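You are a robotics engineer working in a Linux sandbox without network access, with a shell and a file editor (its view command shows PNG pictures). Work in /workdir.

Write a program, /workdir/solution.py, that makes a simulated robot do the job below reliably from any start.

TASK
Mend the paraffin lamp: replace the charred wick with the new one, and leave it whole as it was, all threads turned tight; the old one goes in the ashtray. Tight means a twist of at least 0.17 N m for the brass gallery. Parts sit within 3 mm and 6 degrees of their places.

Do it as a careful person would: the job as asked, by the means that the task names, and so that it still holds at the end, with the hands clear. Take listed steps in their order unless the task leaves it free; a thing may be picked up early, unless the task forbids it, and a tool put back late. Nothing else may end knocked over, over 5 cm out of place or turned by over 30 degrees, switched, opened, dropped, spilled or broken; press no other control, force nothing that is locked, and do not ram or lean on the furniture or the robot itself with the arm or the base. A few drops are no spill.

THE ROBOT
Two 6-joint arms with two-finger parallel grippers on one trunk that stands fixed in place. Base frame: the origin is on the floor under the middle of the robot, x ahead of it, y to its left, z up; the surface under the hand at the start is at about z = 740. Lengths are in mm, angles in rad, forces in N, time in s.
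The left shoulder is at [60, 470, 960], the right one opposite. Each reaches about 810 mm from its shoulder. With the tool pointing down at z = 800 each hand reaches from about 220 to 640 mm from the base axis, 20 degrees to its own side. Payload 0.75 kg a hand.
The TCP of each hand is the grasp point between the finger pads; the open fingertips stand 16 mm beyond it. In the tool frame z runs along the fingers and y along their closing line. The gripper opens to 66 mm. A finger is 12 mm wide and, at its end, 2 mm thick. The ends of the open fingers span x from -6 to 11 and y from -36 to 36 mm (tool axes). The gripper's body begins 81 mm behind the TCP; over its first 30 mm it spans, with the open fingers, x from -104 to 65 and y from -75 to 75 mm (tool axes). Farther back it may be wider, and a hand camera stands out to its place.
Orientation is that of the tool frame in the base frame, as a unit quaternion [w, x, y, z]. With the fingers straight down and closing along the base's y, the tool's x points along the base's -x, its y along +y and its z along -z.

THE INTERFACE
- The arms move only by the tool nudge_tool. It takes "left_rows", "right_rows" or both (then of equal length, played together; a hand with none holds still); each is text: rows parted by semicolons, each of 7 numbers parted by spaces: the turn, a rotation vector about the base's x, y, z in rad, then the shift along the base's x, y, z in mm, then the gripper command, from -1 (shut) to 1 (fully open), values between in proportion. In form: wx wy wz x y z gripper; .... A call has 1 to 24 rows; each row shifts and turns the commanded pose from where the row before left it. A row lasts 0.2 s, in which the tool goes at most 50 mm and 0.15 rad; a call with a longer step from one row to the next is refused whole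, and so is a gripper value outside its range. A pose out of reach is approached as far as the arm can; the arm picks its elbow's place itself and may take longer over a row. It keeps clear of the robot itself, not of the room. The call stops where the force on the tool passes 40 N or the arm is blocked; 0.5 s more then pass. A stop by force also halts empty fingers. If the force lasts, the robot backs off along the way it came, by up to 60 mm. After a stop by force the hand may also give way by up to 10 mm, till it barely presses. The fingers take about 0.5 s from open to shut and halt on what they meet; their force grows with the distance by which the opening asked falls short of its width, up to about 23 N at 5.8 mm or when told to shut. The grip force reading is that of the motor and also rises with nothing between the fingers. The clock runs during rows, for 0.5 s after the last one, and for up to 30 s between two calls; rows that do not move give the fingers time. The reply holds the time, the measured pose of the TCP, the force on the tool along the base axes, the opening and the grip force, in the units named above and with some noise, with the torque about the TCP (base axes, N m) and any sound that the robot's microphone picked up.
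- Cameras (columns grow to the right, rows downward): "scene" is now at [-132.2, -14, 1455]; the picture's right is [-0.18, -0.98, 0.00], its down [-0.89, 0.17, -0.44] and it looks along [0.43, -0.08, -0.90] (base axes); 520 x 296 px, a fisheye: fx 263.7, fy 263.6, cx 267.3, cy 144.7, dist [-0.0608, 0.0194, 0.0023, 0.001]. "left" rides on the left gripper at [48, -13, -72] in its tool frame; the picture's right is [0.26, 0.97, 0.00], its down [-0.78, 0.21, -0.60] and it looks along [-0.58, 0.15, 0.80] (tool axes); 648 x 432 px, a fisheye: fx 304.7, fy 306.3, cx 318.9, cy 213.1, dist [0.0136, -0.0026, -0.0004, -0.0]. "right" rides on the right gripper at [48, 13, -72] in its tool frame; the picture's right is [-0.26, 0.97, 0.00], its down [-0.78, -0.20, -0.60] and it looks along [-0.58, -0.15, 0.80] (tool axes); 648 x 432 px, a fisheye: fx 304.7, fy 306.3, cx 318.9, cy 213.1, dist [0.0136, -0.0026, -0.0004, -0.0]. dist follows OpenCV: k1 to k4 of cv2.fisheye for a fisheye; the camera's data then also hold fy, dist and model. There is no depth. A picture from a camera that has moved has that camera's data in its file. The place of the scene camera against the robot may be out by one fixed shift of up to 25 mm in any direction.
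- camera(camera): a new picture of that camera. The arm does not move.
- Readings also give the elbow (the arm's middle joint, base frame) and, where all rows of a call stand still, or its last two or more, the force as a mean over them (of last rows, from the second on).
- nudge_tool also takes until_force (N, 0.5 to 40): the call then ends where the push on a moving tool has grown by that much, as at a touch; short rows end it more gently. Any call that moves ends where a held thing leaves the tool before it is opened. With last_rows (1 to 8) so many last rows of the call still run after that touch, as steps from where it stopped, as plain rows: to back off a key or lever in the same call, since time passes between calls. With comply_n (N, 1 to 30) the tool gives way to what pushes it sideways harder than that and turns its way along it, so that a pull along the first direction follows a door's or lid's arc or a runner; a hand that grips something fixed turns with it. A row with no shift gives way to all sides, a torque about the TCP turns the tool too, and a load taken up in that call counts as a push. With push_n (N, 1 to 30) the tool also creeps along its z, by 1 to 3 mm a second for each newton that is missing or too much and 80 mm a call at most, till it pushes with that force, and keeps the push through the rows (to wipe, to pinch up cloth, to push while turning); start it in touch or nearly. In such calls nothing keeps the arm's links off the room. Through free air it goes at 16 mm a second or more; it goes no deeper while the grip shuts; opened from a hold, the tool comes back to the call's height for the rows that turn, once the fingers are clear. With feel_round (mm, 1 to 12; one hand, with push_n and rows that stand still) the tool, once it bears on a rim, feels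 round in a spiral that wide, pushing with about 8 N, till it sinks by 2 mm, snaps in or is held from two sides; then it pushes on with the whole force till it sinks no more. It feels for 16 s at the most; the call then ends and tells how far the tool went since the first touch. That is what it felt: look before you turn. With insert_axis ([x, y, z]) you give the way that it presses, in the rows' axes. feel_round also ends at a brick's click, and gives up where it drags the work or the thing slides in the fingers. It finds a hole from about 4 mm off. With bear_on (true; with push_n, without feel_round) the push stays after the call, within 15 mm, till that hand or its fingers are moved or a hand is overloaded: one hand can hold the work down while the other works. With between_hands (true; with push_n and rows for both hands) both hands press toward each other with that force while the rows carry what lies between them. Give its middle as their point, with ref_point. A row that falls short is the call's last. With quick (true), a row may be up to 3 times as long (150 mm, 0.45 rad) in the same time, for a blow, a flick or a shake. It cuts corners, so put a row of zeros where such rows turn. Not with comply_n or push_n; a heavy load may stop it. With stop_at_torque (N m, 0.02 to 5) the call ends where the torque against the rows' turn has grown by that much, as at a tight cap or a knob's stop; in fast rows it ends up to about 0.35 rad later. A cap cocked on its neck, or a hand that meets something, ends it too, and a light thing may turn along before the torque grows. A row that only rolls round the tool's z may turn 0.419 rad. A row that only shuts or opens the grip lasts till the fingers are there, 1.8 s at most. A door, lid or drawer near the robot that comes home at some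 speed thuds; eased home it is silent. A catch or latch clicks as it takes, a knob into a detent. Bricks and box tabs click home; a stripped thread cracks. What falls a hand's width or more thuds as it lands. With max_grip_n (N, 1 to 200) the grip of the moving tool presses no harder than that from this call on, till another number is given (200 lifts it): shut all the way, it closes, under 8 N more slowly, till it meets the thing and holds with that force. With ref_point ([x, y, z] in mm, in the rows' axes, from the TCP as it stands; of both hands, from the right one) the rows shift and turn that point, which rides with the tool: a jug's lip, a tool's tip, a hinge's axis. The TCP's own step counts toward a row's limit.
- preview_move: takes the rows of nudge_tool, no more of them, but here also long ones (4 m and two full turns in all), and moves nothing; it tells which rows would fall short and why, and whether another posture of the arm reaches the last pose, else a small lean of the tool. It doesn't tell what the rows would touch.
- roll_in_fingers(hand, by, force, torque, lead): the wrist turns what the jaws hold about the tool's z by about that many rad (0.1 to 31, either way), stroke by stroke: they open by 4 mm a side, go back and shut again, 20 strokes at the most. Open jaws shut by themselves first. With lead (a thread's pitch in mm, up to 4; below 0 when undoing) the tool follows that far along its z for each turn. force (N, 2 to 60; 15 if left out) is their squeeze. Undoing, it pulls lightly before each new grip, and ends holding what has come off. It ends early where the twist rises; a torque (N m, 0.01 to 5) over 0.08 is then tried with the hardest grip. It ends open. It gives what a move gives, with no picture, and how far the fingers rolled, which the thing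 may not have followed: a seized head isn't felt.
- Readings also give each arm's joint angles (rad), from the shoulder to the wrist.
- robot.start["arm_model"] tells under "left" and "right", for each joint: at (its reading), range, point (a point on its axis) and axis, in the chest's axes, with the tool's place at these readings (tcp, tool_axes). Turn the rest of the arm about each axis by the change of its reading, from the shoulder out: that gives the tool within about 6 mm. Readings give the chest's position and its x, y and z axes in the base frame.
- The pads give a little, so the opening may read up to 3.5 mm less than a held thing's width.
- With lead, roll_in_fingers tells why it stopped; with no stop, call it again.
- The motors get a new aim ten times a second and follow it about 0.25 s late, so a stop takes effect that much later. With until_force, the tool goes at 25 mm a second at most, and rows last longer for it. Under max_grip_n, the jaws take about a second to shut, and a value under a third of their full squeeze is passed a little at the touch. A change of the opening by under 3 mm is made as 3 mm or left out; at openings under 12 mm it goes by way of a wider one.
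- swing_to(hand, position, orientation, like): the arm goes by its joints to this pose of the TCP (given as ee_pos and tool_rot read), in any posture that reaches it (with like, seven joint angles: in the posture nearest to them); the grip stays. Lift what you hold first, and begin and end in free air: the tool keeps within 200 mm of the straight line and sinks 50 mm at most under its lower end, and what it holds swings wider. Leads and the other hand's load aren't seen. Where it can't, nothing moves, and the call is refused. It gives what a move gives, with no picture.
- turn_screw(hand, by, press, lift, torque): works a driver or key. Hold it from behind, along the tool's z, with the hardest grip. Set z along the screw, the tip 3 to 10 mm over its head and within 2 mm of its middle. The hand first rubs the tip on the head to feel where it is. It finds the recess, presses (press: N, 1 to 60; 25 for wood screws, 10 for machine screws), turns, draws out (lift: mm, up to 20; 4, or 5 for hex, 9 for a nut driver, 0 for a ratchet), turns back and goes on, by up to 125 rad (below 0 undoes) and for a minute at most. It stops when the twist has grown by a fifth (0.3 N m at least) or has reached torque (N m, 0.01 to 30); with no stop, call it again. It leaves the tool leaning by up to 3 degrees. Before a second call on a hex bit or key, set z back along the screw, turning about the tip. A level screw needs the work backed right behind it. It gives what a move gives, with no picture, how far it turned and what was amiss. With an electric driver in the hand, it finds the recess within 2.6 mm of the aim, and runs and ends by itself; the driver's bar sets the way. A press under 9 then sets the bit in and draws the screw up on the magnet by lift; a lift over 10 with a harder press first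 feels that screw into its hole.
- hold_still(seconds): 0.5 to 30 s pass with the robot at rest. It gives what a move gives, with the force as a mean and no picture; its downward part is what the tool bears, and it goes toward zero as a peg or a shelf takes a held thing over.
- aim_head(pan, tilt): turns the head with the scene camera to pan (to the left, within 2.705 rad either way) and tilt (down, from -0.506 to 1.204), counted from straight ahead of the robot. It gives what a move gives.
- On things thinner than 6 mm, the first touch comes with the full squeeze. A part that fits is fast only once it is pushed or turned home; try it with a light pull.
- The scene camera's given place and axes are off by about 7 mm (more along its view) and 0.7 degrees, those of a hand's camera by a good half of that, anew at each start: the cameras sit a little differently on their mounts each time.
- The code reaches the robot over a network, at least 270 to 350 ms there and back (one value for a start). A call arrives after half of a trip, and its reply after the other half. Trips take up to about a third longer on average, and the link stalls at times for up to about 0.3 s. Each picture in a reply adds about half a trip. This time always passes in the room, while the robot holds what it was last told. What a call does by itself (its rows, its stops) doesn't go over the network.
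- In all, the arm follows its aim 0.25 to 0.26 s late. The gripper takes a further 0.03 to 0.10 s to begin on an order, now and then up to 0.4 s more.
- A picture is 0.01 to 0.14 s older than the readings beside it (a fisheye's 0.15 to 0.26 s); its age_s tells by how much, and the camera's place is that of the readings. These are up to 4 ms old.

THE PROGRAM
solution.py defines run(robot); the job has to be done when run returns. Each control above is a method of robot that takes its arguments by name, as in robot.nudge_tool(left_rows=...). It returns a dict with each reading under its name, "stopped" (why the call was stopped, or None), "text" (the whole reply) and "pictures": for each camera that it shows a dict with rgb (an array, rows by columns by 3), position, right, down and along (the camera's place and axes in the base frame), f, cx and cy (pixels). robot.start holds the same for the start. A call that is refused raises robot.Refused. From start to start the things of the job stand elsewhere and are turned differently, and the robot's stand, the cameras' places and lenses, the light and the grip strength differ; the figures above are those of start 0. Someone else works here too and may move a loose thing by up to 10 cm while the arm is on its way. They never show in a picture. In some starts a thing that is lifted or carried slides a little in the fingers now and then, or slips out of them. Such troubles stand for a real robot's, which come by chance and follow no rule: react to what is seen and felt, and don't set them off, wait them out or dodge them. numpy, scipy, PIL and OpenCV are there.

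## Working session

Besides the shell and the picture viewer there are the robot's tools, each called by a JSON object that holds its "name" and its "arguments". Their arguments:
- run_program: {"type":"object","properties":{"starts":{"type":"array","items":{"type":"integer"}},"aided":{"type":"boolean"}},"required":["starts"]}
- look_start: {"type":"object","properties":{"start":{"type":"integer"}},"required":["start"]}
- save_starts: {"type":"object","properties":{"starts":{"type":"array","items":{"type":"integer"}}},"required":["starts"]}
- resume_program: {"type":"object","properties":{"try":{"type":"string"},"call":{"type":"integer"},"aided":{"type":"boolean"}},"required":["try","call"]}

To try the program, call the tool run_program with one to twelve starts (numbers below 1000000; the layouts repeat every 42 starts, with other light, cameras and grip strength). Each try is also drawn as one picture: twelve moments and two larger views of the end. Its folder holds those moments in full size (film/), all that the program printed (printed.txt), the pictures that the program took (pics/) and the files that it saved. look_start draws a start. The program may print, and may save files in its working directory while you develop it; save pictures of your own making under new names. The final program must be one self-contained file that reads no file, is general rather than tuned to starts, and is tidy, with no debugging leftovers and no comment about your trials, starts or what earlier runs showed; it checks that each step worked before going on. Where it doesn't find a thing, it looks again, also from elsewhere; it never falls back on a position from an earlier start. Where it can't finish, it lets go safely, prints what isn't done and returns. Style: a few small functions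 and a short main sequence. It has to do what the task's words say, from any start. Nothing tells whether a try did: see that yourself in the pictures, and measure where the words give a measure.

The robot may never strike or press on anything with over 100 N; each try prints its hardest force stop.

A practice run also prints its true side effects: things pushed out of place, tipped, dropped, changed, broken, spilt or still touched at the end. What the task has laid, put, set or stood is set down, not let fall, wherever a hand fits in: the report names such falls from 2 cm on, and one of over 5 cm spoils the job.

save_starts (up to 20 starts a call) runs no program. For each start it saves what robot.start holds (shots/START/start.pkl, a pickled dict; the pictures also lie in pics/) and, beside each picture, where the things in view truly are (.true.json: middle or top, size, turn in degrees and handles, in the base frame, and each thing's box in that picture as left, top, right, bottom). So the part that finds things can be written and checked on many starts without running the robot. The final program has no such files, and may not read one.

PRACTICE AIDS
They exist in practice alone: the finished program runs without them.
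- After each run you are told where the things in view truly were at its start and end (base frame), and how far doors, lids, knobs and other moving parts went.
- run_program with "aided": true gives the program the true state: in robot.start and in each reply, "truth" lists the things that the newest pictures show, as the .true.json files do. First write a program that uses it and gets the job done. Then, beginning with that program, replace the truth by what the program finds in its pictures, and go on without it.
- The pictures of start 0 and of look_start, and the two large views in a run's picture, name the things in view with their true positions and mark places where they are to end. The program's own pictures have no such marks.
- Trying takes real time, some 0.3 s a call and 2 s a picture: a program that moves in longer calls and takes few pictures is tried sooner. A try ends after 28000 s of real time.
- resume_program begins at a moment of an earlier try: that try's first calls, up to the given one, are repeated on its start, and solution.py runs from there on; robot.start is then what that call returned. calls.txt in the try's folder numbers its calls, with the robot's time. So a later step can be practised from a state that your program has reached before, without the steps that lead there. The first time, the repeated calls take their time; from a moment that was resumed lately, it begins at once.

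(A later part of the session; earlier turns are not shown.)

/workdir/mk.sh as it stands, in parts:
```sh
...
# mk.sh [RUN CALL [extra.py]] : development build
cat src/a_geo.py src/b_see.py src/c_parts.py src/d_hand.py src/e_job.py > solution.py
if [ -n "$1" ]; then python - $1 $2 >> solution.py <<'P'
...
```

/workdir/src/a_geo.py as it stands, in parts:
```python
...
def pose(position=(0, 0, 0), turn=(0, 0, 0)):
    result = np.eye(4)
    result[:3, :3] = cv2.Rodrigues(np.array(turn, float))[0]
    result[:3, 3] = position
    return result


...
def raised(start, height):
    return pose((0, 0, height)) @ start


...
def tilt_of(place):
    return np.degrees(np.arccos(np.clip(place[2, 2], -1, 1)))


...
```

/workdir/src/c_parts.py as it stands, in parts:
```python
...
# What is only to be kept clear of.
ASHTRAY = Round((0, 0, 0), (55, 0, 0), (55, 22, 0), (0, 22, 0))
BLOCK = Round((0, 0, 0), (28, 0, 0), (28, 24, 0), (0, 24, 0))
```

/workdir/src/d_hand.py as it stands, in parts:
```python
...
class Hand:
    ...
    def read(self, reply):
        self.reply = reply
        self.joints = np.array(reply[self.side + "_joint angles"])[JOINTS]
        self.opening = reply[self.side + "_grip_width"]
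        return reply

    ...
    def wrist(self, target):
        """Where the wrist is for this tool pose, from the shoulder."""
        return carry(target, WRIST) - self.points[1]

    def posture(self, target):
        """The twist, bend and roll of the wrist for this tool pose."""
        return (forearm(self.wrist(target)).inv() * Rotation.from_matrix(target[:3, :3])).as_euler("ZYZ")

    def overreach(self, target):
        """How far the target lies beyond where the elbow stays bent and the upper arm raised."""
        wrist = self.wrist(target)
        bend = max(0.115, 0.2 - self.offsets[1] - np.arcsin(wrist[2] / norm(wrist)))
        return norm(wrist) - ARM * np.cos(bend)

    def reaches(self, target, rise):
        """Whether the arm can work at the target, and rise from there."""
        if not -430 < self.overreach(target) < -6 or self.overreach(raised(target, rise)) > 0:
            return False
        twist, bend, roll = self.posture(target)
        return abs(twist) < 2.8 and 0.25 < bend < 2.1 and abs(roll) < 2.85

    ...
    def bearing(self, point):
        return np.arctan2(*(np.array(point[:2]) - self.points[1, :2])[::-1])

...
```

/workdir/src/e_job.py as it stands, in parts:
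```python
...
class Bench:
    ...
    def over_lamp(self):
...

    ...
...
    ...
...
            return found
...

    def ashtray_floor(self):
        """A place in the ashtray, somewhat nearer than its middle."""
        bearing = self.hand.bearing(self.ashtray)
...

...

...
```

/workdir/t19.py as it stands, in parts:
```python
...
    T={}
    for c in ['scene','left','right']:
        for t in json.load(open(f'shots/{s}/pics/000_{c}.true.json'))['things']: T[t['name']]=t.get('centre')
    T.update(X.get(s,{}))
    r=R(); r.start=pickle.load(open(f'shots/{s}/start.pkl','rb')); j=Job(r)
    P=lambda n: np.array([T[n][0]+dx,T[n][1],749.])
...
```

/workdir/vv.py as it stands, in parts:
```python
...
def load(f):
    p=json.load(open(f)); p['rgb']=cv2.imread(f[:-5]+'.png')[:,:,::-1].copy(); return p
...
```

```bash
                       Part("chimney", CHIMNEY, 99, WITH_GALLERY, 88, 32, (10, 20, 30), 97.5, (70, 335, 0)),
                       Part("shade", SHADE, 135.5, LAMP, 46.2, 46.2, (15, 25), 125, (-90, 325, 0))]
        self.stack, self.screwed = [self.old_wick, *self.covers], True
        self.lamp = self.site = self.ashtray = None

    def set_lamp(self, place):
        self.lamp = upright(place)
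        for part in self.stack:
            part.place = raised(self.lamp, part.seat)

    def parts(self):
        return [part for part in (self.old_wick, self.new_wick, *self.covers) if part.place is not None]

    def things(self):
        """Shape and place of all that is on the board."""
        return [(FONT, self.lamp), *((BLOCK, pose(self.site + block)) for block in BLOCKS),
                *((ASHTRAY, pose(point)) for point in [self.ashtray] if point is not None),
                *((part.shape, part.place) for part in self.parts())]

    def whole(self):
        """The lamp's shape as it is now."""
        return self.stack[-1].whole if self.stack else FONT

    def over_lamp(self):
        return raised(self.lamp, 12 + max([FONT.height] + [part.seat + part.shape.height for part in self.stack]))

    def level(self):
        """The height at which the hand passes over everything."""
        return 25 + max(shape.span(place)[1] for shape, place in self.things())

    def on_lamp(self, part):
        return apart(part.place, self.lamp) < 40

    def is_vacant(self, place, part):
        """Whether the part may be what is seen at this place, as nothing else is known there."""
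        others = [self.lamp, *(other.middle() for other in self.parts() if other is not part)]
        return all(apart(place @ pose((0, 0, part.shape.height / 2)), other) > 20 for other in others)

    def is_clear(self, points, margin, but=None):
        """Whether the points keep off all things by this margin, but for those at one place."""
        for shape, place in self.things():
            tops, radii = shape.pillars(place)
            off = points[:, None] - tops
            within = (norm(off[..., :2], axis=2) < radii + margin) & (off[..., 2] < margin)
            if within.any() and (but is None or apart(place, but) > 25):
                return False
        return True

    def bare_spots(self, part, near):
        """The points on the board that have room for the part and the fingers, the nearest first."""
        spots = near + grid(500, 20)
        low, high = self.site[:2] + BOARD_SIZE + np.outer((1, -1), [part.shape.radius + 15] * 2)
        spots = spots[((spots[:, :2] > low) & (spots[:, :2] < high)).all(1)]
        return (spot for spot in sorted(spots, key=lambda spot: norm(spot - near))
                if self.is_clear(spot[None], part.shape.radius + 40))

    def stances(self, hand, part, holds, place, rise=10):
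        """The tool poses, and their holds, that have the part at this place, the best first."""
        floor, bearing = min(BOARD, part.shape.span(place)[0]), hand.bearing(place[:3, 3])
        choices = product(np.arange(-31, 32) / 10, range(len(holds)), (10, 5, 1))
        for turn, k, margin in sorted(choices, key=lambda c: abs(c[0]) + c[1] / 2 + 16 / c[2]):
            tool = place @ pose(turn=(0, 0, bearing + turn)) @ inv(holds[k])
            if abs(tool[2, 1]) < 0.1 and tool[2, 2] < -0.55 and hand.reaches(tool, rise):
                points = carry(tool, hull(part.opening))
                if points[:, 2].min() > floor + 2 + margin / 4 and self.is_clear(points, margin, place):
                    yield tool, holds[k]


# ---------------------------------------------------------------- the job

SHUT = 0.0
STROKE = 2.5                # the wrist rolls this far either way
PITCH = 2.0                 # of the gallery's thread
TIGHT = 0.17                # N m beyond what it takes to run the gallery along its thread
THREAD = 4.0                # how high over its seat the gallery rests before it is screwed on


class Job(Bench):
    """The steps of the work.  One hand does them; the other helps out where that one can't reach."""

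    def __init__(self, robot):
        super().__init__()
        self.robot, self.hand, self.other = robot, Hand(robot, "left"), Hand(robot, "right")

    def get_ready(self):
        for hand in (self.other, self.hand):
            hand.anchor()
        rest(self.other)
        for _ in range(3):
            try:
                rest(self.hand)
                self.set_lamp(calibrate(self.hand, LAMP, find_lamp(self.robot)))
                self.site = self.lamp[:3, 3]
                return
            except Trouble as trouble:
                print(trouble)
        raise Trouble("the lamp can't be made out")

    # ------------------------------------------------------------ finding the way

    def stance(self, part, holds, place, rise=10):
        for found in self.stances(self.hand, part, holds, place, rise):
            return found
        raise OutOfReach(f"the {self.hand.side} hand can't get at {place[:3, 3].round()}")

    def ashtray_floor(self):
        """A place in the ashtray, somewhat nearer than its middle."""
        bearing = self.hand.bearing(self.ashtray)
        return pose(self.ashtray + (-18 * np.cos(bearing), -18 * np.sin(bearing), 4))

    def grasps_for_goal(self, part):
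        """The tool poses and holds to take the part with that also get it to where it belongs."""
        goal = self.ashtray_floor() if part is self.old_wick else self.over_lamp()
        holds = [hold for hold in part.holds() if any(self.stances(self.hand, part, [hold], goal, 45))]
        return self.stances(self.hand, part, holds, part.place, part.over)

    def grasp(self, part):
        if part is self.gallery and self.screwed:
            return self.stance(part, part.holds()[:1], part.place, part.over)
        return next(self.grasps_for_goal(part), None) or self.stance(part, part.holds(), part.place, part.over)

    def setting(self, place):
        """The tool pose that has the load at this place."""
        return self.stance(self.hand.load, [self.hand.hold], place)[0]

    def bare_place(self, near):
        """A place to set the load down at, standing if the hold allows that."""
        hand, part = self.hand, self.hand.load
        for spot in self.bare_spots(part, near):
            place = part.shape.laid(spot, part.lying * (tilt_of(hand.hold) < 128), hand.bearing(spot) + np.pi / 2)
            if any(self.stances(hand, part, [hand.hold], place, part.over + 30)):
                return place
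        raise Trouble(f"there is no room for the {part.name}")

    def travel(self, target, within=5.0):
        target = self.hand.drawn_in(target)
        if self.hand.miss(target) > 20:
            self.hand.fly(target, self.level())
        self.hand.settle(target, within)

    # ------------------------------------------------------------ looking

    def look_at(self, point, height):
        """A view of the point from this far over it, or from as much higher as is safe."""
        target = self.hand.outlook(point, 0.4 * height, height)
        while not self.is_clear(carry(target, hull(OPEN)), 35):
            height += 10
            target = self.hand.outlook(point, 0.4 * height, height)
        self.travel(target, within=15)
        return self.hand.look()

    def survey(self, near):
        """Views of the board, and the points they are of; the first is of the near one."""
        for point in (np.r_[near[:2], BOARD], *(self.site + (-30, y, 0) for y in (-100, -250, 50, 250))):
            yield self.look_at(point, 170), point

    def find_ashtray(self, near):
        for view, point in self.survey(near):
            if (found := find_blue(view, point, 200)) is not None:
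                self.ashtray = found
                return
        raise Trouble("the ashtray isn't to be found")

    def find_lying(self, part, place):
        """Look closely whether the part lies at about this place; gives how it does, or None."""
        point = np.r_[carry(place, (0, 0, part.shape.height / 2))[:2], BOARD]
        fit = scan(self.look_at(point, part.shape.height + 50), part.shape, point, 20, part.lying)[0]
        return fit.place if fit.sure and fit.support > 0.5 else None

    def find_on_board(self, part, near):
        """Look over the board for the part: standing, and failing that, lying."""
        for tilt in (0, part.lying):
            for view, point in self.survey(near):
                fits = [fit for fit in scan(view, part.shape, point, 230, tilt) if self.is_vacant(fit.place, part)]
                if fits and fits[0].sure:
                    place = self.find_lying(part, fits[0].place) if tilt else upright(fits[0].place)
                    if place is not None:
                        return place
        raise Trouble(f"the {part.name} isn't to be found")

    def find_again(self, part):
        """Find a part that isn't where it should be: askew on the lamp, or somewhere on the board."""
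        place = None
        if self.on_lamp(part):
            seat = raised(self.lamp, part.seat)
            view = self.look_at(seat[:3, 3], part.shape.height + 50)
            view.screens.append((self.whole(), self.lamp))
            place = seek_askew(view, part.shape, seat, scope=3)
        part.place = self.find_on_board(part, part.place[:3, 3]) if place is None else place

    def sight_lamp(self, view):
        """Find the lamp by its whole shape, or else by its topmost part."""
        for shape, seat in [(self.whole(), 0), *((part.shape, part.seat) for part in self.stack[-1:])]:
            place = seek(view, shape, raised(self.lamp, seat))
            if place is not None:
                return self.set_lamp(raised(place, -seat))
        raise Trouble("the lamp isn't to be seen where it stood")

    def sight_part(self, part):
        """Look for the part from here, and then from elsewhere."""
        view = self.hand.look()
        if part in self.stack:
            return self.sight_lamp(view)
        if self.on_lamp(part) or tilt_of(part.place) > 5:
            place = seek_askew(view, part.shape, part.place)
        elif (place := seek(view, part.shape, part.place)) is not None:
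            place = upright(place) if self.is_vacant(place, part) else None
        if place is None:
            return self.find_again(part)
        part.place = place

    def sight_load(self):
        """Measure how the load lies in the fingers; gives the view, with the load blocking it."""
        hand, part, view = self.hand, self.hand.load, self.hand.look()
        for scope in (1, 3):
            pivots = [hand.tool @ pose(TIP, (0, angle, 0)) @ pose(-TIP) @ hand.hold
                      for angle in np.radians(np.arange(-8 * scope, 8 * scope + 1, 2))]
            shifts = np.array([*product(np.arange(-4 * scope, 4.1 * scope, 0.8), [0], range(-5, 8 + 4 * scope))])
            fit = search([view], part.shape, pivots, shifts @ hand.tool[:3, :3].T, spread(3, 3, 3), 2.5)[0]
            if fit.sure:
                position, up = (inv(hand.tool) @ fit.place)[:3, [3, 2]].T
                along = np.cross((0, 1, 0), up)
                hand.hold = frame(position, [along, np.cross(up, along), up])
                view.screens += [(part.shape, fit.place)] * (not part.shape.glass)
                return view
        raise Trouble(f"the {part.name} isn't to be seen in the fingers")

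    # ------------------------------------------------------------ taking and letting go

    def hover(self, part, tool, gap=18):
        """The tool pose, raised so that the fingertips are this far over the part."""
        return raised(tool, part.top() + gap - carry(tool, TIP)[2])

    def shut_on(self, part):
        self.hand.set_grip(SHUT)
        if abs(self.hand.opening - part.width) > 4:
            raise Trouble(f"the fingers missed the {part.name}")

    def straddle(self, part):
        """Bring the open fingers down on either side of the part; gives how they will hold it."""
        grasp, hold = self.grasp(part)
        self.travel(self.hover(part, grasp))
        if self.hand.lower(grasp, fine=part is self.gallery) > 3:
            raise Trouble(f"the fingers met something on their way to the {part.name}")
        return hold

    def take(self, part):
        hand = self.hand
        if hand.load:
            return
        hand.grip = part.opening
        for _ in range(6):
            before = part.place
            self.travel(self.hover(part, self.grasp(part)[0], 18 + 15 * part.wide))
            self.sight_part(part)
            if apart(part.place, before) < 6:
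                break
        hold = self.straddle(part)
        self.shut_on(part)
        if part is self.gallery and self.screwed:
            self.unscrew(hold)
        self.stack = [other for other in self.stack if other is not part]
        level = self.over_lamp()[2, 3] if self.on_lamp(part) else BOARD + 30
        hand.load, hand.hold, part.place = part, hold, None
        hand.rise(level, speed=40)
        if not hand.holds_on():
            raise Trouble(f"the {part.name} didn't come up with the fingers")

    def let_go(self, part, place):
        """Open and rise; gives how the part is seen to sit at the place, or None."""
        self.hand.load, part.place = None, place
        self.hand.set_grip(part.opening)
        self.hand.glide(self.hover(part, self.hand.tool, 25), speed=60)
        return seek_askew(self.hand.look(), part.shape, place)

    def set_down(self, place):
        hand, part = self.hand, self.hand.load
        if not -10 < hand.lower(self.setting(place), beyond=12) < 11:
            raise Trouble(f"the {part.name} didn't come down on level ground")
        place = pose(hand.foot(hand.tool) - place[:3, 3]) @ place
        seen = self.let_go(part, place)
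        if seen is None or tilt_of(inv(place) @ seen) > 8:
            raise Trouble(f"the {part.name} doesn't stay as it was put")
        part.place = pose((seen - place)[:3, 3]) @ place

    def park(self, near):
        place = self.bare_place(near)
        self.travel(self.setting(raised(place, 25)))
        self.sight_load()
        self.travel(self.setting(raised(place, 25)), within=8)
        self.set_down(place)

    def peek(self):
        """See from the side that the lamp's top is still where it was last measured."""
        top, hold = pose((*self.stack[-1].place[:2, 3], self.lamp[2, 3])), self.hand.hold
        over = raised(self.setting(self.over_lamp()), 13)
        self.travel(over @ hold @ pose((-100, 185, 0)) @ inv(hold), within=15)
        self.sight_lamp(self.sight_load())
        if norm((self.lamp - top)[:3, 3]) < 6:
            self.set_lamp(top)

    def leave(self, part, seat):
        """Let go of a part of the lamp, and see that it sits true at this height."""
        goal = raised(self.lamp, seat)
        place = self.let_go(part, goal)
        if place is None or tilt_of(place) > 5 or norm((place - goal)[:3, 3]) > 5:
            raise Trouble(f"the {part.name} doesn't sit right")
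        part.place = pose(carry(place, (0, 0, part.shape.height)) - (0, 0, part.shape.height))

    # ------------------------------------------------------------ the gallery's thread

    def regrip(self, angle):
        self.hand.set_grip(OPEN)
        self.hand.roll(angle)
        self.shut_on(self.gallery)

    def comes_off(self, hold):
        """Lift the gallery a little, and look whether the font stays behind."""
        hand, start = self.hand, self.hand.tool
        hand.glide(raised(start, 12), speed=20)
        hand.load, hand.hold = self.gallery, hold
        with suppress(Trouble):
            font = seek(self.sight_load(), WITH_CONE, self.lamp)
            if font is not None and hand.foot(hand.tool)[2] - font[2, 3] > self.gallery.seat + 8:
                return True
        hand.load = None
        hand.lower(start)
        return False

    def unscrew(self, hold):
        hand = self.hand
        hand.roll(hand.joints[5] + 0.35, pace=0.06, lead=PITCH)
        for strokes in (3, 1, 1):
            for _ in range(strokes):
                hand.roll(STROKE, pace=0.3, lead=PITCH)
                self.regrip(-STROKE)
            hand.roll(0, pace=0.3, lead=PITCH)
            if self.comes_off(hold):
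                self.screwed = False
                return
        raise Trouble("the gallery doesn't come off its thread")

    def screw_on(self):
        """Turn step by step, till the twist has grown by TIGHT over that of the running thread, or
        till it grows no more at the thread's end."""
        hand, twists, turned, grown, strained = self.hand, [], 0.0, np.zeros(2), 0
        self.screwed = True
        self.straddle(self.gallery)
        while grown.min() < TIGHT and strained < 5 and turned < 26:
            if hand.grip == OPEN or hand.joints[5] < 0.3 - STROKE:
                self.regrip(STROKE)
            step = 0.6 if turned < 10 else 0.3 if grown[-1] < 0.05 else 0.1
            hand.roll(hand.joints[5] - step, pace=0.21, lead=PITCH)
            twists.append(hand.twist())
            turned, grown = turned + step, twists[-2:] - np.median(twists)
            strained += turned > 11 and grown[-1] > 0.6 * TIGHT
        hand.set_grip(OPEN)
        hand.roll(0)
        _twists(turned, twists)
        if max(twists[-4:]) - np.median(twists) < 0.8 * TIGHT:
            raise Trouble("the gallery doesn't get tight")

    # ------------------------------------------------------------ the steps

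    def take_off(self, part):
        if self.hand.load or self.on_lamp(part):
            self.take(part)
            self.park(self.site + part.spot)

    def throw_away(self, part):
        if self.ashtray is None:
            self.new_wick.place = self.find_on_board(self.new_wick, self.site + (-60, -100, 0))
            self.find_ashtray(self.site + (-55, -220, 0))
        if not self.hand.load and apart(part.middle(), pose(self.ashtray)) < 45:
            return
        self.take(part)
        for _ in range(4):
            before = self.ashtray
            self.travel(self.setting(raised(self.ashtray_floor(), 45)))
            if (found := find_blue(self.sight_load(), before, 130)) is None:
                self.find_ashtray(before)
            else:
                self.ashtray = found
            if norm(self.ashtray - before) < 12:
                break
        self.travel(self.setting(raised(self.ashtray_floor(), 40)))
        self.set_down(self.ashtray_floor())

    def put_on(self, part):
        hand = self.hand
        self.take(part)
        if part.wide:
            self.peek()
        for _ in range(4):
            self.travel(self.setting(self.over_lamp()), within=4)
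            view = self.sight_load()
            if not part.wide:
                self.sight_lamp(view)
            if hand.miss(self.setting(self.over_lamp())) < 5:
                break
        seat = part.seat + THREAD * (part is self.gallery)
        if hand.lower(self.setting(raised(self.lamp, seat)), beyond=4, fine=True) > 2.5:
            hand.feel_in(self.lamp[2, 3] + seat + 2.5)
        height = hand.foot(hand.tool)[2] - self.lamp[2, 3] - seat
        if height > 4 or not hand.holds_on():
            raise Trouble(f"the {part.name} stuck {height:.0f} mm over its seat")
        self.stack.append(part)
        self.leave(part, seat)
        if part is self.gallery:
            self.screw_on()
            self.leave(part, part.seat)

    # ------------------------------------------------------------ when a step fails

    def recover(self, part):
        """Get the hand clear, and find the part again if it isn't held."""
        hand = self.hand
        if hand.load and not hand.holds_on():
            hand.load, part.place = None, hand.tool @ hand.hold
        if not hand.load:
            hand.set_grip(part.opening)
        hand.rise(self.level())
        if not hand.load and not (part is self.gallery and self.screwed):
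            _mishap(self)
            self.stack = [other for other in self.stack if other is not part]
            self.find_again(part)

    def change_hands(self):
        rest(self.hand)
        self.hand, self.other = self.other, self.hand
        if not self.hand.calibrated:
            self.hand.shift((self.lamp - calibrate(self.hand, self.whole(), self.lamp))[:3, 3])

    def reach_otherwise(self, part):
        """Set the load down to take it anew; where that is of no help, go on with the other hand."""
        if self.hand.load:
            self.park(MIDDLE)
            if any(self.grasps_for_goal(part)):
                return
        self.change_hands()

    def attempt(self, step, part):
        """Do the step; after trouble, put things right and try again, but not after two bumps."""
        troubles = []
        while len(troubles) < 8 and sum(isinstance(trouble, Bump) for trouble in troubles) < 2:
            try:
                if troubles:
                    (self.reach_otherwise if isinstance(troubles[-1], OutOfReach) else self.recover)(part)
                elif self.hand.side == "right":
                    self.change_hands()
                return step(part)
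            except Trouble as trouble:
                print(trouble)
                troubles.append(trouble)
        raise troubles[-1]

    def withdraw(self):
        """Set down what is still held, and take the hand away."""
        hand = self.hand
        with suppress(Trouble, self.robot.Refused):
            if hand.holds_on():
                place = self.bare_place(np.r_[hand.foot(hand.tool)[:2], BOARD])
                self.travel(self.setting(raised(place, 30)))
                hand.lower(self.setting(place), beyond=15)
            hand.load = None
            hand.set_grip(OPEN)
            rest(hand)


def run(robot):
    job = Job(robot)
    steps = [*((job.take_off, part) for part in reversed(job.covers)), (job.throw_away, job.old_wick),
             *((job.put_on, part) for part in (job.new_wick, *job.covers))]
    try:
        job.get_ready()
        while steps:
            job.attempt(*steps[0])
            steps.pop(0)
    except (Trouble, robot.Refused) as trouble:
        print(f"Stopped, as {trouble}.")
        for step, part in steps:
            print(f"Not done: {step.__name__.replace('_', ' ')} the {part.name}")
    job.withdraw()
P
python - <<'P'
s=open('/workdir/dev.py').read()
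def sub(a,b):
    global s
    assert s.count(a)==1,a
    s=s.replace(a,b)
sub("stack=[P.index(p) for p in j.stack],held=j.held and P.index(j.held),","stack=[P.index(p) for p in j.stack],held=h.load and P.index(h.load),")
sub("j.held=None if s['held'] is None else P[s['held']]","j.hand.load=None if s['held'] is None else P[s['held']]")
sub("    for p,(a,b) in zip(P,s['parts']): p.place,p.leans=a,b\n","    for p,(a,b) in zip(P,s['parts']): p.place=a\n    if 'screwed' not in s['job']: j.screwed=j.gallery in j.stack\n")
sub("_STEP[0],name,a[0].name if a else ''))","_STEP[0],name,a[1].name if a else ''))")
sub("for _n in ('get_ready','transfer','find_wick_and_ashtray'): _step(_n)","for _n in ('get_ready','attempt'): _step(_n)")
sub("            if '_instead' in globals(): _instead(j); raise SystemExit\n","            if '_instead' in globals(): _DEPTH[0]=1; _instead(j); _DEPTH[0]=0\n")
sub("    setattr(cls,name,g)\nfor _n in ('lower'","    g.__name__=name; setattr(cls,name,g)\nfor _n in ('lower'")
sub("for _n in ('screw_on','put_on','park','throw_away'): _after(Job,_n,True)","for _n in ('screw_on','put_on','park','throw_away','recover','straddle'): _after(Job,_n,True)")
sub("l.startswith(('the ','CRASH','EXIT','real','Not done'))","l.startswith(('the ','there ','CRASH','EXIT','real','Stopped'))")
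open('/workdir/dev.py','w').write(s)
P
cat > t19.py <<'P'
import json,pickle,os,numpy as np,time,sys
for f in ('a_geo','b_see','c_parts','d_hand','e_job'): exec(open(f'src/{f}.py').read())
np.set_printoptions(precision=0,suppress=True)
class R: pass
X={4:{'wick':(566,103)},18:{'wick':(277,90),'ashtray':(330,-30)},28:{'wick':(516,3)},41:{'ashtray':(330,-30)},27:{'ashtray':(330,-30)}}
def layout(s,dx=0):
    T={}
    for c in ['scene','left','right']:
        for t in json.load(open(f'shots/{s}/pics/000_{c}.true.json'))['things']: T[t['name']]=t.get('centre')
    T.update(X.get(s,{}))
    r=R(); r.start=pickle.load(open(f'shots/{s}/start.pkl','rb')); j=Job(r)
    P=lambda n: np.array([T[n][0]+dx,T[n][1],749.])
    j.site=P('lamp font'); j.set_lamp(pose(j.site)); j.new_wick.place=pose(P('wick')); j.ashtray=P('ashtray'); return j
if __name__=='__main__':
  for s in range(42):
    j=layout(s,float(sys.argv[1]) if len(sys.argv)>1 else 0); out=[]; t0=time.time(); w=j.new_wick.place[:2,3]-j.site[:2]
    def st(p,f,*a):
        try: t=f(*a)
        except Trouble as e: out.append(j.hand.side+' '+p.name[:4]+' FAIL'); return None
        if isinstance(t,tuple): t,j.hand.hold=t; j.hand.load=p
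        b=np.arctan2(-t[0,1],t[1,1])-j.hand.bearing(t[:3,3]); l=np.degrees(np.arccos(-t[2,2]))
        if abs(b)>.1 or abs(l-p.leans[0])>1: out.append('%s %.0f/%.1f'%(p.name[:4],l,b))
        return True
    def swap(): j.hand,j.other=j.other,j.hand
    for p in reversed(j.covers):
        st(p,j.grasp,p); j.stack.remove(p); p.place=None; j.screwed=j.gallery in j.stack; q=j.bare_place(j.site+p.spot); st(p,j.setting,q); p.place=q
        if norm(q[:3,3]-j.site-p.spot)>1: out.append('%s spot %s'%(p.name[:4],q[:2,3]-j.site[:2]))
    p=j.old_wick; st(p,j.grasp,p); j.stack=[]; p.place=None
    if not st(p,j.setting,raised(j.ashtray_floor(),45)) or not st(p,j.setting,j.ashtray_floor()):
        sp=j.bare_place(MIDDLE); out.append(sp[:3,3]); swap(); p.place=sp; st(p,j.grasp,p); p.place=None; st(p,j.setting,j.ashtray_floor()); swap()
    p.place=j.ashtray_floor()
    for p in (j.new_wick,*j.covers):
        if not st(p,j.grasp,p): swap(); st(p,j.grasp,p); p.place=None; st(p,j.setting,j.over_lamp()); swap(); j.stack.append(p); j.set_lamp(j.lamp); continue
        p.place=None; st(p,j.setting,j.over_lamp()); j.stack.append(p); j.set_lamp(j.lamp)
        if p is j.gallery: p.place=raised(p.place,4); j.screwed=True; st(p,j.grasp,p)
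    print(s,j.site[:2],w,j.ashtray[:2]-j.site[:2],' '.join(map(str,out)),'%.1fs'%(time.time()-t0))
P
python t19.py | cut -c1-190
```

```text
0 [420. 130.] [-120.  -48.] [ -90. -260.] shad spot [-90. 305.] gall spot [-95. 165.] 0.1s
1 [520. 230.] [-155. -168.] [ -90. -260.] shad spot [-90. 305.] chim 20/-0.0 chim 20/-0.0 gall spot [-95. 165.] 0.1s
2 [420. 130.] [-111.  -69.] [ -46. -244.] shad spot [-90. 305.] gall spot [-95. 165.] char 25/0.0 char 25/0.0 char 25/0.0 0.1s
3 [370.  30.] [ -78. -101.] [  25. -182.] shad spot [-90. 305.] chim 20/0.0 chim 20/0.0 gall spot [-95. 165.] char 35/0.0 char 35/0.0 char 35/0.0 0.1s
4 [470.  80.] [96. 23.] [ -84. -237.] shad spot [-90. 305.] chim 30/0.0 chim 30/-0.0 gall spot [-95. 165.] char 35/0.0 char 35/0.0 char 35/0.0 new  25/-0.7 new  25/0.0 0.1s
5 [420. 130.] [-151. -174.] [ -90. -260.] shad spot [-90. 305.] gall spot [-95. 165.] 0.1s
6 [470. 180.] [  21. -164.] [ -97. -236.] shad spot [-90. 305.] gall spot [-95. 165.] 0.1s
7 [470.  80.] [  27. -119.] [-128. -214.] shad spot [-90. 305.] chim 30/0.0 chim 30/-0.0 gall spot [-95. 165.] char 25/0.0 char 25/0.0 char 25/0.0 new  25/0.1 new  25/0.0 0.1s
8 [420. 230.] [  16. -125.] [ -90. -260.] shad spot [-90. 305.] gall spot [-95. 165.] 0.1s
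9 [420. 180.] [-129. -141.] [ -90. -260.] shad spot [-90. 305.] gall spot [-95. 165.] 0.1s
10 [470. 130.] [-132. -121.] [ -90. -260.] shad spot [-90. 305.] chim 20/0.0 chim 20/0.0 gall spot [-95. 165.] char 25/0.0 char 25/0.0 char 25/0.0 0.1s
11 [420. 130.] [-102.   10.] [  14. -217.] shad spot [-90. 305.] gall spot [-95. 165.] char 25/0.0 char 25/0.0 char 25/0.0 0.1s
12 [420. 130.] [-137. -159.] [ -90. -260.] shad spot [-90. 305.] gall spot [-95. 165.] 0.1s
13 [470.  80.] [ -12. -109.] [ -46. -242.] shad spot [-90. 305.] chim 30/0.0 chim 30/-0.0 gall spot [-95. 165.] char 45/-0.3 char 45/0.0 char 45/0.0 0.1s
14 [470. 180.] [-129. -100.] [ -94. -224.] shad spot [-90. 305.] gall spot [-95. 165.] 0.1s
15 [420. 130.] [-107. -123.] [ -90. -260.] shad spot [-90. 305.] gall spot [-95. 165.] 0.1s
16 [470.  80.] [  33. -131.] [-120. -207.] shad spot [-90. 305.] chim 30/0.0 chim 30/0.0 gall spot [-95. 165.] char 25/0.0 char 25/0.0 char 25/0.0 new  35/0.5 new  35/0.0 0.1s
17 [420. 180.] [ -62. -102.] [ -90. -260.] shad spot [-90. 305.] gall spot [-95. 165.] new  15/-0.4 0.1s
18 [420. 230.] [-143. -140.] [ -90. -260.] shad spot [-90. 305.] gall spot [-95. 165.] 0.1s
19 [370. 130.] [ -22. -117.] [ -57. -241.] shad spot [-90. 305.] gall spot [-95. 165.] new  15/-0.7 0.1s
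20 [420. 130.] [-96.  12.] [ -90. -260.] shad spot [-90. 305.] gall spot [-95. 165.] 0.1s
21 [420. 130.] [ -12. -154.] [ -90. -260.] shad spot [-90. 305.] gall spot [-95. 165.] 0.1s
22 [520. 230.] [-98. -59.] [-137. -198.] shad spot [-90. 305.] chim 20/0.0 chim 20/-0.0 gall spot [-95. 165.] 0.1s
23 [420. 180.] [-109.  -92.] [ -90. -260.] shad spot [-90. 305.] gall spot [-95. 165.] 0.1s
24 [420. 130.] [-132. -174.] [ -34. -246.] shad spot [-90. 305.] gall spot [-95. 165.] char 25/0.0 char 25/0.0 char 25/0.0 0.1s
25 [420. 130.] [ -63. -103.] [ -90. -260.] shad spot [-90. 305.] gall spot [-95. 165.] new  15/-0.4 0.1s
26 [420.  30.] [-96. -34.] [  20. -191.] shad 25/0.0 shad 25/-0.4 shad spot [-90. 305.] chim 30/0.0 chim 30/0.0 gall spot [-95. 165.] char 45/-0.3 char 45/0.0 char 45/0.0 gall 8/0.0 gall 8/0
27 [420. 230.] [-139. -178.] [ -90. -260.] shad spot [-90. 305.] gall spot [-95. 165.] 0.1s
28 [420.  30.] [ 96. -27.] [ -90. -260.] shad 25/0.0 shad 25/-0.4 shad spot [-90. 305.] chim 30/0.0 chim 30/-0.0 gall spot [-95. 165.] left char FAIL [300.   0. 749.] new  35/-0.9 new  35/0.
29 [470.  80.] [  24. -131.] [-124. -226.] shad spot [-90. 305.] chim 30/0.0 chim 30/0.0 gall spot [-95. 165.] char 25/0.0 char 25/0.0 char 25/0.0 new  35/0.5 new  35/0.0 0.1s
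30 [470. 180.] [  -3. -102.] [ -90. -260.] shad spot [-90. 305.] gall spot [-95. 165.] new  15/0.7 0.1s
31 [370.  30.] [-92. -53.] [ -40. -230.] shad spot [-90. 305.] chim 20/0.0 chim 20/0.0 gall spot [-95. 165.] char 35/-0.0 char 35/0.0 char 35/0.0 0.1s
32 [420.  80.] [ -25. -178.] [ -90. -260.] shad spot [-90. 305.] chim 20/0.0 chim 20/0.0 gall spot [-95. 165.] char 35/0.0 char 35/0.0 char 35/0.0 new  25/0.1 new  25/0.0 0.1s
33 [470.  80.] [-150. -144.] [ -90. -260.] shad spot [-90. 305.] chim 30/0.0 chim 30/-0.0 gall spot [-95. 165.] char 45/-0.3 char 45/0.0 char 45/0.0 0.1s
34 [370.  80.] [   5. -132.] [ -40. -243.] shad spot [-90. 305.] gall spot [-95. 165.] char 25/0.0 char 25/0.0 char 25/0.0 0.1s
35 [470.  80.] [-141.  -88.] [  20. -184.] shad spot [-90. 305.] chim 30/0.0 chim 30/0.0 gall spot [-95. 165.] char 35/0.0 char 35/0.0 char 35/0.0 0.1s
36 [470. 130.] [   2. -150.] [-112. -229.] shad spot [-90. 305.] chim 20/0.0 chim 20/-0.0 gall spot [-95. 165.] 0.1s
37 [520. 130.] [  11. -109.] [ -55. -245.] shad 25/0.0 shad 25/-0.3 shad spot [-90. 305.] chim 30/0.0 chim 30/0.0 gall spot [-95. 165.] char 35/0.0 char 35/0.0 char 35/0.0 new  25/0.7 new  2
38 [370. 180.] [  20. -105.] [ -45. -229.] shad spot [-90. 305.] gall spot [-95. 165.] new  15/0.2 0.1s
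39 [470. 130.] [-106. -104.] [ -26. -227.] shad spot [-90. 305.] chim 20/0.0 chim 20/0.0 gall spot [-95. 165.] char 25/0.0 char 25/0.0 char 25/0.0 0.1s
40 [470. 180.] [ -88. -115.] [-128. -203.] shad spot [-90. 305.] gall spot [-95. 165.] 0.1s
41 [420. 230.] [ -50. -105.] [ -90. -260.] shad spot [-90. 305.] gall spot [-95. 165.] new  15/-0.7 0.1s
```

```bash
cd /workdir && python - <<'P'
s=open('src/e_job.py').read()
def sub(a,b):
    global s
    assert s.count(a)==1,a
    s=s.replace(a,b)
sub('''        goal = self.ashtray_floor() if part is self.old_wick else self.over_lamp()
        holds = [hold for hold in part.holds() if any(self.stances(self.hand, part, [hold], goal, 45))]
''','''        goal = self.ashtray_floor() if part is self.old_wick else raised(self.lamp, part.seat)
        rise = 55 if part is self.old_wick else (self.over_lamp() - goal)[2, 3] + 10
        holds = [hold for hold in part.holds() if any(self.stances(self.hand, part, [hold], goal, rise))]
''')
sub('''        if part is self.gallery and self.screwed:
            return self.stance(part, part.holds()[:1], part.place, part.over)
        return next(self.grasps_for_goal(part), None) or self.stance(part, part.holds(), part.place, part.over)
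''','''        holds = part.holds()[:1 if part is self.gallery and self.screwed else None]
        if part is self.old_wick or part not in self.stack:
            for found in self.grasps_for_goal(part):
                return found
        return self.stance(part, holds, part.place, part.over)
''')
sub("[part.shape.radius + 15] * 2","[part.shape.radius + 10] * 2")
open('src/e_job.py','w').write(s)
P
python t19.py | cut -c1-250 | grep -v '\] *0\.[0-9]s$'; python - <<'P'
import pickle,numpy as np,glob
for r in sorted(glob.glob('/workdir/runs/02[456]_*')):
    try: L=pickle.load(open(r+'/log.pkl','rb'))
    except Exception: continue
    q=[(x['left_joint angles'],x['n']) for _,_,x in L[1:] if 'left_joint angles' in x]
    a=max(q,key=lambda v:v[0][1]); b=min(q,key=lambda v:v[0][5]); c=max(q,key=lambda v:v[0][3])
    print(r[-12:],'max q2',a,'min q5',b[0][5],b[1],'max q3',c[0][3])
P
```

```text
2 [420. 130.] [-111.  -69.] [ -46. -244.] char 25/0.0 char 25/0.0 char 25/0.0 0.1s
3 [370.  30.] [ -78. -101.] [  25. -182.] char 35/0.0 char 35/0.0 char 35/0.0 0.1s
4 [470.  80.] [96. 23.] [ -84. -237.] char 35/0.0 char 35/0.0 char 35/0.0 new  25/-0.7 new  25/0.0 0.1s
7 [470.  80.] [  27. -119.] [-128. -214.] char 25/0.0 char 25/0.0 char 25/0.0 new  25/0.1 new  25/0.0 0.1s
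10 [470. 130.] [-132. -121.] [ -90. -260.] char 25/0.0 char 25/0.0 char 25/0.0 0.1s
11 [420. 130.] [-102.   10.] [  14. -217.] char 25/0.0 char 25/0.0 char 25/0.0 0.1s
13 [470.  80.] [ -12. -109.] [ -46. -242.] char 45/-0.3 char 45/0.0 char 45/0.0 0.1s
16 [470.  80.] [  33. -131.] [-120. -207.] char 25/0.0 char 25/0.0 char 25/0.0 new  35/0.5 new  35/0.0 0.1s
17 [420. 180.] [ -62. -102.] [ -90. -260.] new  15/-0.4 0.1s
19 [370. 130.] [ -22. -117.] [ -57. -241.] new  15/-0.7 0.1s
24 [420. 130.] [-132. -174.] [ -34. -246.] char 25/0.0 char 25/0.0 char 25/0.0 0.1s
25 [420. 130.] [ -63. -103.] [ -90. -260.] new  15/-0.4 0.1s
26 [420.  30.] [-96. -34.] [  20. -191.] char 45/-0.3 char 45/0.0 char 45/0.0 0.1s
28 [420.  30.] [ 96. -27.] [ -90. -260.] left char FAIL [300.   0. 749.] new  35/-0.9 new  35/0.0 0.1s
29 [470.  80.] [  24. -131.] [-124. -226.] char 25/0.0 char 25/0.0 char 25/0.0 new  35/0.5 new  35/0.0 0.1s
30 [470. 180.] [  -3. -102.] [ -90. -260.] new  15/0.7 0.1s
31 [370.  30.] [-92. -53.] [ -40. -230.] char 35/-0.0 char 35/0.0 char 35/0.0 0.1s
32 [420.  80.] [ -25. -178.] [ -90. -260.] char 35/0.0 char 35/0.0 char 35/0.0 new  25/0.1 new  25/0.0 0.1s
33 [470.  80.] [-150. -144.] [ -90. -260.] char 45/-0.3 char 45/0.0 char 45/0.0 0.1s
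34 [370.  80.] [   5. -132.] [ -40. -243.] char 25/0.0 char 25/0.0 char 25/0.0 0.1s
35 [470.  80.] [-141.  -88.] [  20. -184.] char 35/0.0 char 35/0.0 char 35/0.0 0.1s
37 [520. 130.] [  11. -109.] [ -55. -245.] char 35/0.0 char 35/0.0 char 35/0.0 new  25/0.7 new  25/0.0 0.1s
38 [370. 180.] [  20. -105.] [ -45. -229.] new  15/0.2 0.1s
39 [470. 130.] [-106. -104.] [ -26. -227.] char 25/0.0 char 25/0.0 char 25/0.0 0.1s
41 [420. 230.] [ -50. -105.] [ -90. -260.] new  15/-0.7 0.1s
/024_start13 max q2 ([1.063, 1.148, 0.0, 0.675, -0.044, 0.682, -0.068], 168) min q5 0.325 151 max q3 2.396
/024_start16 max q2 ([1.103, 0.972, 0.0, 0.949, 0.045, 0.798, -0.005], 166) min q5 0.337 38 max q3 2.402
/024_start18 max q2 ([1.052, 0.71, 0.0, 1.422, 0.093, 0.74, -0.075], 167) min q5 0.276 365 max q3 2.56
/024_start26 max q2 ([0.873, 0.892, 0.0, 0.813, 0.042, 1.433, 2.506], 87) min q5 0.281 228 max q3 2.513
/024_start28 max q2 ([0.876, 0.869, 0.0, 0.862, 0.044, 1.388, -0.014], 95) min q5 0.272 38 max q3 2.534
/024_start29 max q2 ([1.152, 1.009, 0.0, 0.894, -0.038, 0.791, 0.007], 173) min q5 0.346 38 max q3 2.389
/024_start30 max q2 ([1.019, 0.974, 0.0, 0.913, 0.033, 1.012, 0.035], 167) min q5 0.374 367 max q3 2.389
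/024_start37 max q2 ([0.885, 1.14, 0.0, 0.684, -0.531, 1.11, 1.264], 184) min q5 0.414 152 max q3 2.204
/024_start38 max q2 ([1.087, 0.784, 0.0, 1.286, 0.061, 0.822, -0.03], 166) min q5 0.216 36 max q3 2.773
s/024_start4 max q2 ([1.107, 1.011, 0.0, 0.962, -0.042, 0.506, -0.037], 177) min q5 0.293 36 max q3 2.417
/024_start41 max q2 ([1.094, 0.759, 0.0, 1.339, -0.066, 0.815, -0.016], 171) min q5 0.333 36 max q3 2.519
s/024_start7 max q2 ([1.126, 0.93, 0.0, 1.052, 0.044, 0.668, -0.04], 168) min q5 0.312 38 max q3 2.421
/025_start41 max q2 ([0.6, 0.372, 0.0, 1.756, -0.047, 0.935, -0.019], 220) min q5 0.934 222 max q3 1.758
s/026_start2 max q2 ([1.059, 0.967, 0.0, 0.965, 0.038, 0.801, -0.026], 170) min q5 0.325 38 max q3 2.569
/026_start27 max q2 ([0.934, 0.756, 0.0, 1.353, 0.044, 0.766, -0.04], 166) min q5 0.291 358 max q3 2.552
/026_start35 max q2 ([0.916, 1.11, 0.0, 0.744, 0.028, 0.663, 0.026], 172) min q5 0.342 156 max q3 2.391
/026_start46 max q2 ([0.506, 1.155, 0.0, 0.276, 0.442, 1.56, -1.299], 176) min q5 0.293 154 max q3 2.412
/026_start49 max q2 ([0.911, 0.738, 0.0, 0.808, 0.03, 1.522, -0.033], 82) min q5 0.309 42 max q3 2.421
s/026_start6 max q2 ([0.824, 1.0, 0.0, 0.874, -0.024, 0.981, 0.024], 242) min q5 0.312 434 max q3 2.419
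/026_start68 max q2 ([1.021, 1.063, 0.0, 0.934, 0.023, 0.323, -0.021], 176) min q5 0.04 158 max q3 2.52
/026_start70 max q2 ([0.607, 1.18, 0.0, 0.492, 0.67, 1.274, -1.304], 192) min q5 0.033 162 max q3 2.531
/026_start71 max q2 ([0.923, 1.122, 0.0, 0.569, -0.166, 1.035, 0.279], 178) min q5 0.328 365 max q3 2.393
/026_start79 max q2 ([0.81, 1.086, 0.0, 0.742, -0.243, 1.044, 0.778], 214) min q5 0.391 184 max q3 2.206
/026_start80 max q2 ([1.1, 0.763, 0.0, 1.333, 0.012, 0.773, 0.009], 167) min q5 0.215 368 max q3 2.772
/026_start83 max q2 ([1.094, 0.731, 0.0, 1.395, -0.068, 0.757, -0.01], 166) min q5 0.311 39 max q3 2.527
```

```bash
cd /workdir && python - <<'P'
from t19 import *
np.set_printoptions(precision=2)
j=layout(28); p=j.old_wick; h=j.hand
for hold in p.holds():
    T=j.ashtray_floor()@pose(turn=(0,0,h.bearing(j.ashtray)))@inv(hold)
    print(tilt_of(hold),h.overreach(T),h.posture(T),h.wrist(T))
L=pickle.load(open('runs/026_start70/log.pkl','rb'))
for n,k,r in L[1:]:
    if 170<r['n']<192 and 'left_ee_pos' in r:
        h.read(r); T=h.tool; print(r['n'],r['left_ee_pos'],r['left_joint angles'],'%.1f'%h.overreach(T),h.posture(T))
T=json.load(open('shots/0/pics/000_scene.true.json'))
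for t in T['things']: print({k:v for k,v in t.items() if k!='box'})
P
```

```text
165.0 83.05783978218028 [-0.    1.35  0.  ] [ 244.87 -635.17   26.93]
155.00000000000003 49.646014657647925 [-0.    1.16  0.  ] [ 232.4  -602.84   15.39]
175.0 118.97558850003657 [-0.    1.53  0.  ] [ 257.9  -668.98   32.08]
145.0 20.5590864555611 [-0.    0.96  0.  ] [ 220.88 -572.94   -2.18]
135.0 -2.035877340577713 [-0.    0.49  0.  ] [ 210.65 -546.4   -25.26]
171 [330.3, -203.9, 832.3] [1.183, 1.026, 0.0, 0.937, 0.106, 0.237, -0.052] -27.2 [-0.1   0.24  0.05]
172 [330.0, -202.5, 821.9] [1.183, 1.042, 0.0, 0.937, 0.105, 0.23, -0.051] -25.0 [-0.1   0.23  0.05]
173 [330.0, -202.7, 815.1] [1.183, 1.054, 0.0, 0.937, 0.113, 0.215, -0.056] -23.3 [-0.11  0.22  0.05]
174 [328.0, -201.1, 801.8] [1.183, 1.075, 0.0, 0.937, 0.141, 0.209, -0.089] -20.1 [-0.14  0.21  0.09]
175 [329.1, -201.1, 798.6] [1.183, 1.082, 0.0, 0.934, 0.119, 0.204, -0.061] -18.8 [-0.12  0.21  0.06]
176 [329.6, -201.3, 798.5] [1.183, 1.084, 0.0, 0.934, 0.108, 0.201, -0.052] -18.5 [-0.11  0.2   0.05]
177 [329.5, -201.5, 798.4] [1.183, 1.084, 0.0, 0.932, 0.11, 0.195, -0.054] -18.5 [-0.11  0.2   0.05]
178 [329.6, -201.8, 798.3] [1.183, 1.086, 0.0, 0.932, 0.11, 0.194, -0.054] -18.1 [-0.11  0.2   0.05]
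179 [330.0, -202.8, 798.4] [1.183, 1.089, 0.0, 0.927, 0.113, 0.19, -0.056] -17.5 [-0.11  0.19  0.05]
180 [330.2, -203.2, 798.3] [1.183, 1.091, 0.0, 0.927, 0.119, 0.185, -0.061] -17.2 [-0.12  0.19  0.06]
181 [330.6, -203.9, 798.5] [1.183, 1.093, 0.0, 0.923, 0.12, 0.182, -0.061] -16.7 [-0.12  0.18  0.06]
182 [330.7, -204.4, 798.4] [1.183, 1.094, 0.0, 0.923, 0.124, 0.176, -0.066] -16.6 [-0.12  0.18  0.06]
183 [331.0, -204.7, 798.3] [1.182, 1.096, 0.0, 0.92, 0.157, 0.18, -0.103] -16.2 [-0.16  0.18  0.1 ]
184 [331.0, -204.8, 798.3] [1.182, 1.098, 0.0, 0.92, 0.161, 0.178, -0.106] -15.8 [-0.16  0.18  0.1 ]
185 [331.3, -205.7, 798.1] [1.182, 1.101, 0.0, 0.915, 0.162, 0.175, -0.106] -15.2 [-0.16  0.18  0.1 ]
186 [331.3, -206.2, 798.0] [1.182, 1.103, 0.0, 0.913, 0.147, 0.173, -0.093] -14.8 [-0.15  0.17  0.09]
187 [331.5, -206.7, 798.0] [1.183, 1.105, 0.0, 0.906, 0.133, 0.176, -0.082] -14.3 [-0.13  0.18  0.08]
188 [331.5, -206.8, 798.1] [1.183, 1.107, 0.0, 0.906, 0.133, 0.176, -0.082] -14.0 [-0.13  0.18  0.08]
189 [331.3, -206.8, 798.2] [1.183, 1.105, 0.0, 0.906, 0.15, 0.176, -0.094] -14.3 [-0.15  0.18  0.09]
190 [327.9, -198.6, 809.8] [1.182, 1.052, 0.0, 0.941, 0.105, 0.251, -0.051] -23.7 [-0.1   0.25  0.05]
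{'name': 'wick', 'centre': [300.0, 82.0, 769.0], 'size': [25.0, 25.0, 41.0], 'yaw': 95.0, 'tilt': 0, 'foot_top_z': [749.0, 790.0]}
{'name': 'glass chimney', 'centre': [420.0, 130.0, 903.0], 'size': [55.0, 55.0, 110.0], 'yaw': -90.0, 'tilt': 0, 'foot_top_z': [848.0, 958.0]}
{'name': 'opal shade', 'centre': [420.0, 130.0, 915.0], 'size': [120.0, 117.0, 60.0], 'yaw': -90.0, 'tilt': 0, 'foot_top_z': [885.0, 945.0]}
{'name': 'brass gallery', 'centre': [420.0, 130.0, 843.0], 'size': [50.0, 50.0, 37.0], 'yaw': -90.0, 'tilt': 0, 'foot_top_z': [825.0, 862.0]}
{'name': 'dish', 'top': [330.0, -130.0, 753.0], 'size': [94.0, 94.0], 'yaw': -90.0}
{'name': 'ashtray', 'centre': [330.0, -130.0, 758.0], 'size': [100.0, 100.0, 18.0], 'yaw': -90.0, 'tilt': 0, 'foot_top_z': [749.0, 767.0]}
{'name': 'lamp font', 'centre': [420.0, 130.0, 795.0], 'size': [120.0, 120.0, 92.0], 'yaw': -90.0, 'tilt': 0, 'foot_top_z': [749.0, 841.0]}
{'name': 'lamp board', 'centre': [400.0, 130.0, 756.0], 'size': [800.0, 300.0, 33.0], 'yaw': -90.0, 'tilt': 0, 'foot_top_z': [740.0, 773.0]}
```

```bash
cd /workdir && sed -i 's/ASHTRAY = Round((0, 0, 0), (55, 0, 0), (55, 22, 0), (0, 22, 0))/ASHTRAY = Round((0, 0, 0), (50, 0, 0), (50, 18, 0), (0, 18, 0))/' src/c_parts.py && sed -i 's/(-18 \* np.cos(bearing), -18 \* np.sin(bearing), 4)/(-24 * np.cos(bearing), -24 * np.sin(bearing), 4)/' src/e_job.py && sed -i 's/self.overreach(target) < -6 or/self.overreach(target) < -5 or/' src/d_hand.py && awk '/step 7/,/step 8/' runs/026_start70/trace.txt | cut -c1-170 | tail -48
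```

```text
   [166] travel foot [ 319. -215.  800.] z [ 14.5 -38.  -40.4] j6 -0.021 w 23.0 F [-6.0, 18.1, 1.6] T [-0.18, -0.04, -0.02]
   [167] fit WICK at [ 321.5 -218.6  799.7] d=[ 2.4 -3.6 -0.3] tilt 6.5 sup 0.55/0.00 n 193 (0.2s)
   [167] sight_load foot [ 321.5 -218.6  799.7] z [ 14.5 -38.  -40.4] j6 -0.021 w 23.0 F [-6.0, 18.1, 1.6] T [-0.18, -0.04, -0.02]
      hold [19.3  1.  37.9] [-44.9  -0.9 -35.6] change [ 4.3  1.  -0.3] 6.7
   [167] blue [ 329.8 -237.5  748.9]
      [168] truth charred wick [326.0, -217.0, 800.0] yaw -110.0 tilt 3 foot 779.0
      [169] truth charred wick [330.0, -216.0, 811.0] yaw -110.0 tilt 3 foot 790.0
   [169] travel foot [ 325.3 -218.8  791.9] z [ 15.6 -41.9 -35.8] j6 -0.047 w 23.0 F [0.3, 1.6, -2.5] T [0.16, 0.05, -0.05]
      [170] truth charred wick [330.0, -220.0, 815.0] yaw -110.0 tilt 4 foot 793.0
      [170] lower [ 1.7 -2.7 43.1] 0.0 [-4.3, 10.4, 3.2]
      [171] truth charred wick [330.0, -220.0, 807.0] yaw -110.0 tilt 4 foot 786.0
      [171] lower [ 1.6 -2.5 36.1] 0.0 [-3.9, 9.1, 3.8]
      [172] truth charred wick [330.0, -218.0, 797.0] yaw -110.0 tilt 4 foot 776.0
      [172] lower [ 1.1 -0.8 25.5] 0.0 [-2.8, 10.6, 3.7]
      [173] truth charred wick [329.0, -218.0, 790.0] yaw -110.0 tilt 4 foot 769.0
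      [173] lower [ 0.9 -1.2 19.3] 0.0 [-1.3, 0.5, 3.4]
      [174] truth charred wick [327.0, -216.0, 777.0] yaw -110.0 tilt 3 foot 756.0
      [174] lower [-1.5  1.2  4.9] 0.0 [-5.2, 8.9, 3.7]
      [175] truth charred wick [328.0, -216.0, 774.0] yaw -110.0 tilt 3 foot 752.0
      [175] lower [-0.3  1.4  1.8] 0.0 [-5.8, 14.0, 5.2]
      [176] truth charred wick [329.0, -216.0, 774.0] yaw -110.0 tilt 3 foot 752.0
      [176] lower [0.3 1.6 0.8] 0.0 [-5.6, 15.4, 6.4]
      [177] truth charred wick [329.0, -217.0, 774.0] yaw -110.0 tilt 3 foot 752.0
      [177] lower [0.9 0.2 2.8] 3.0 [-4.6, 11.6, 6.5]
      [178] lower [0.8 0.4 1.5] 0.0 [-8.2, 15.9, 6.7]
      [179] truth charred wick [329.0, -218.0, 774.0] yaw -110.0 tilt 3 foot 752.0
      [179] lower [ 1.2 -1.   2.2] 2.5 [-5.6, 10.2, 7.2]
      [180] truth charred wick [329.0, -219.0, 774.0] yaw -110.0 tilt 3 foot 752.0
      [180] lower [ 1.2 -1.5  1.6] 0.0 [-4.5, 7.3, 7.3]
      [181] truth charred wick [330.0, -219.0, 774.0] yaw -110.0 tilt 3 foot 752.0
      [181] truth ashtray [330.0, -231.0, 758.0] yaw -90.0 tilt 0 foot 749.0
      [181] lower [ 1.6 -2.6  2.5] 2.6 [-7.7, 13.8, 10.0]
      [182] truth charred wick [330.0, -220.0, 774.0] yaw -110.0 tilt 3 foot 752.0
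      [182] lower [ 1.8 -3.4  2.8] 4.8 [-6.9, 13.4, 10.1]
      [183] lower [ 1.  -3.6  2.1] 0.0 [-4.6, 6.2, 8.9]
      [184] truth charred wick [330.0, -220.0, 774.0] yaw -110.0 tilt 2 foot 753.0
      [184] lower [ 0.8 -3.6  1. ] 0.0 [-6.1, 12.2, 10.9]
      [185] truth charred wick [330.0, -221.0, 774.0] yaw -110.0 tilt 1 foot 753.0
      [185] lower [ 1.3 -4.8  1.5] 2.3 [-6.8, 11.9, 10.4]
      [186] lower [ 2.2 -4.9  1.2] 3.8 [-5.8, 12.6, 11.6]
      [187] truth charred wick [330.0, -222.0, 773.0] yaw -110.0 tilt 1 foot 753.0
      [188] truth charred wick [330.0, -222.0, 774.0] yaw -110.0 tilt 1 foot 753.0
   [188] lower -> 1.2 foot [ 325.7 -226.2  753.7] z [ 15.6 -43.2 -34.3] j6 -0.082 w 23.0 F [0.4, -0.3, 5.6] T [-0.12, -0.12, -0.02]
      [189] truth charred wick [330.0, -222.0, 773.0] yaw -110.0 tilt 0 foot 753.0
   [191] fit WICK at [ 325.5 -224.7  754.4] d=[-0.2  1.5  0.7] tilt 0.2 sup 0.59/0.00 n 218 (0.2s)
   [191] fit WICK at [ 325.5 -224.6  754.4] d=[-0.2  1.6  0.7] tilt 0.2 sup 0.59/0.45 n 218 (0.9s)
   [191] throw_away foot [ 320.  -209.2  792.5] z [ 15.  -41.3 -36.8] j6 -0.051 w 41.8 F [1.9, -2.9, -3.2] T [-0.16, -0.12, -0.02]
== [191] t=334 step 8 transfer new wick
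```

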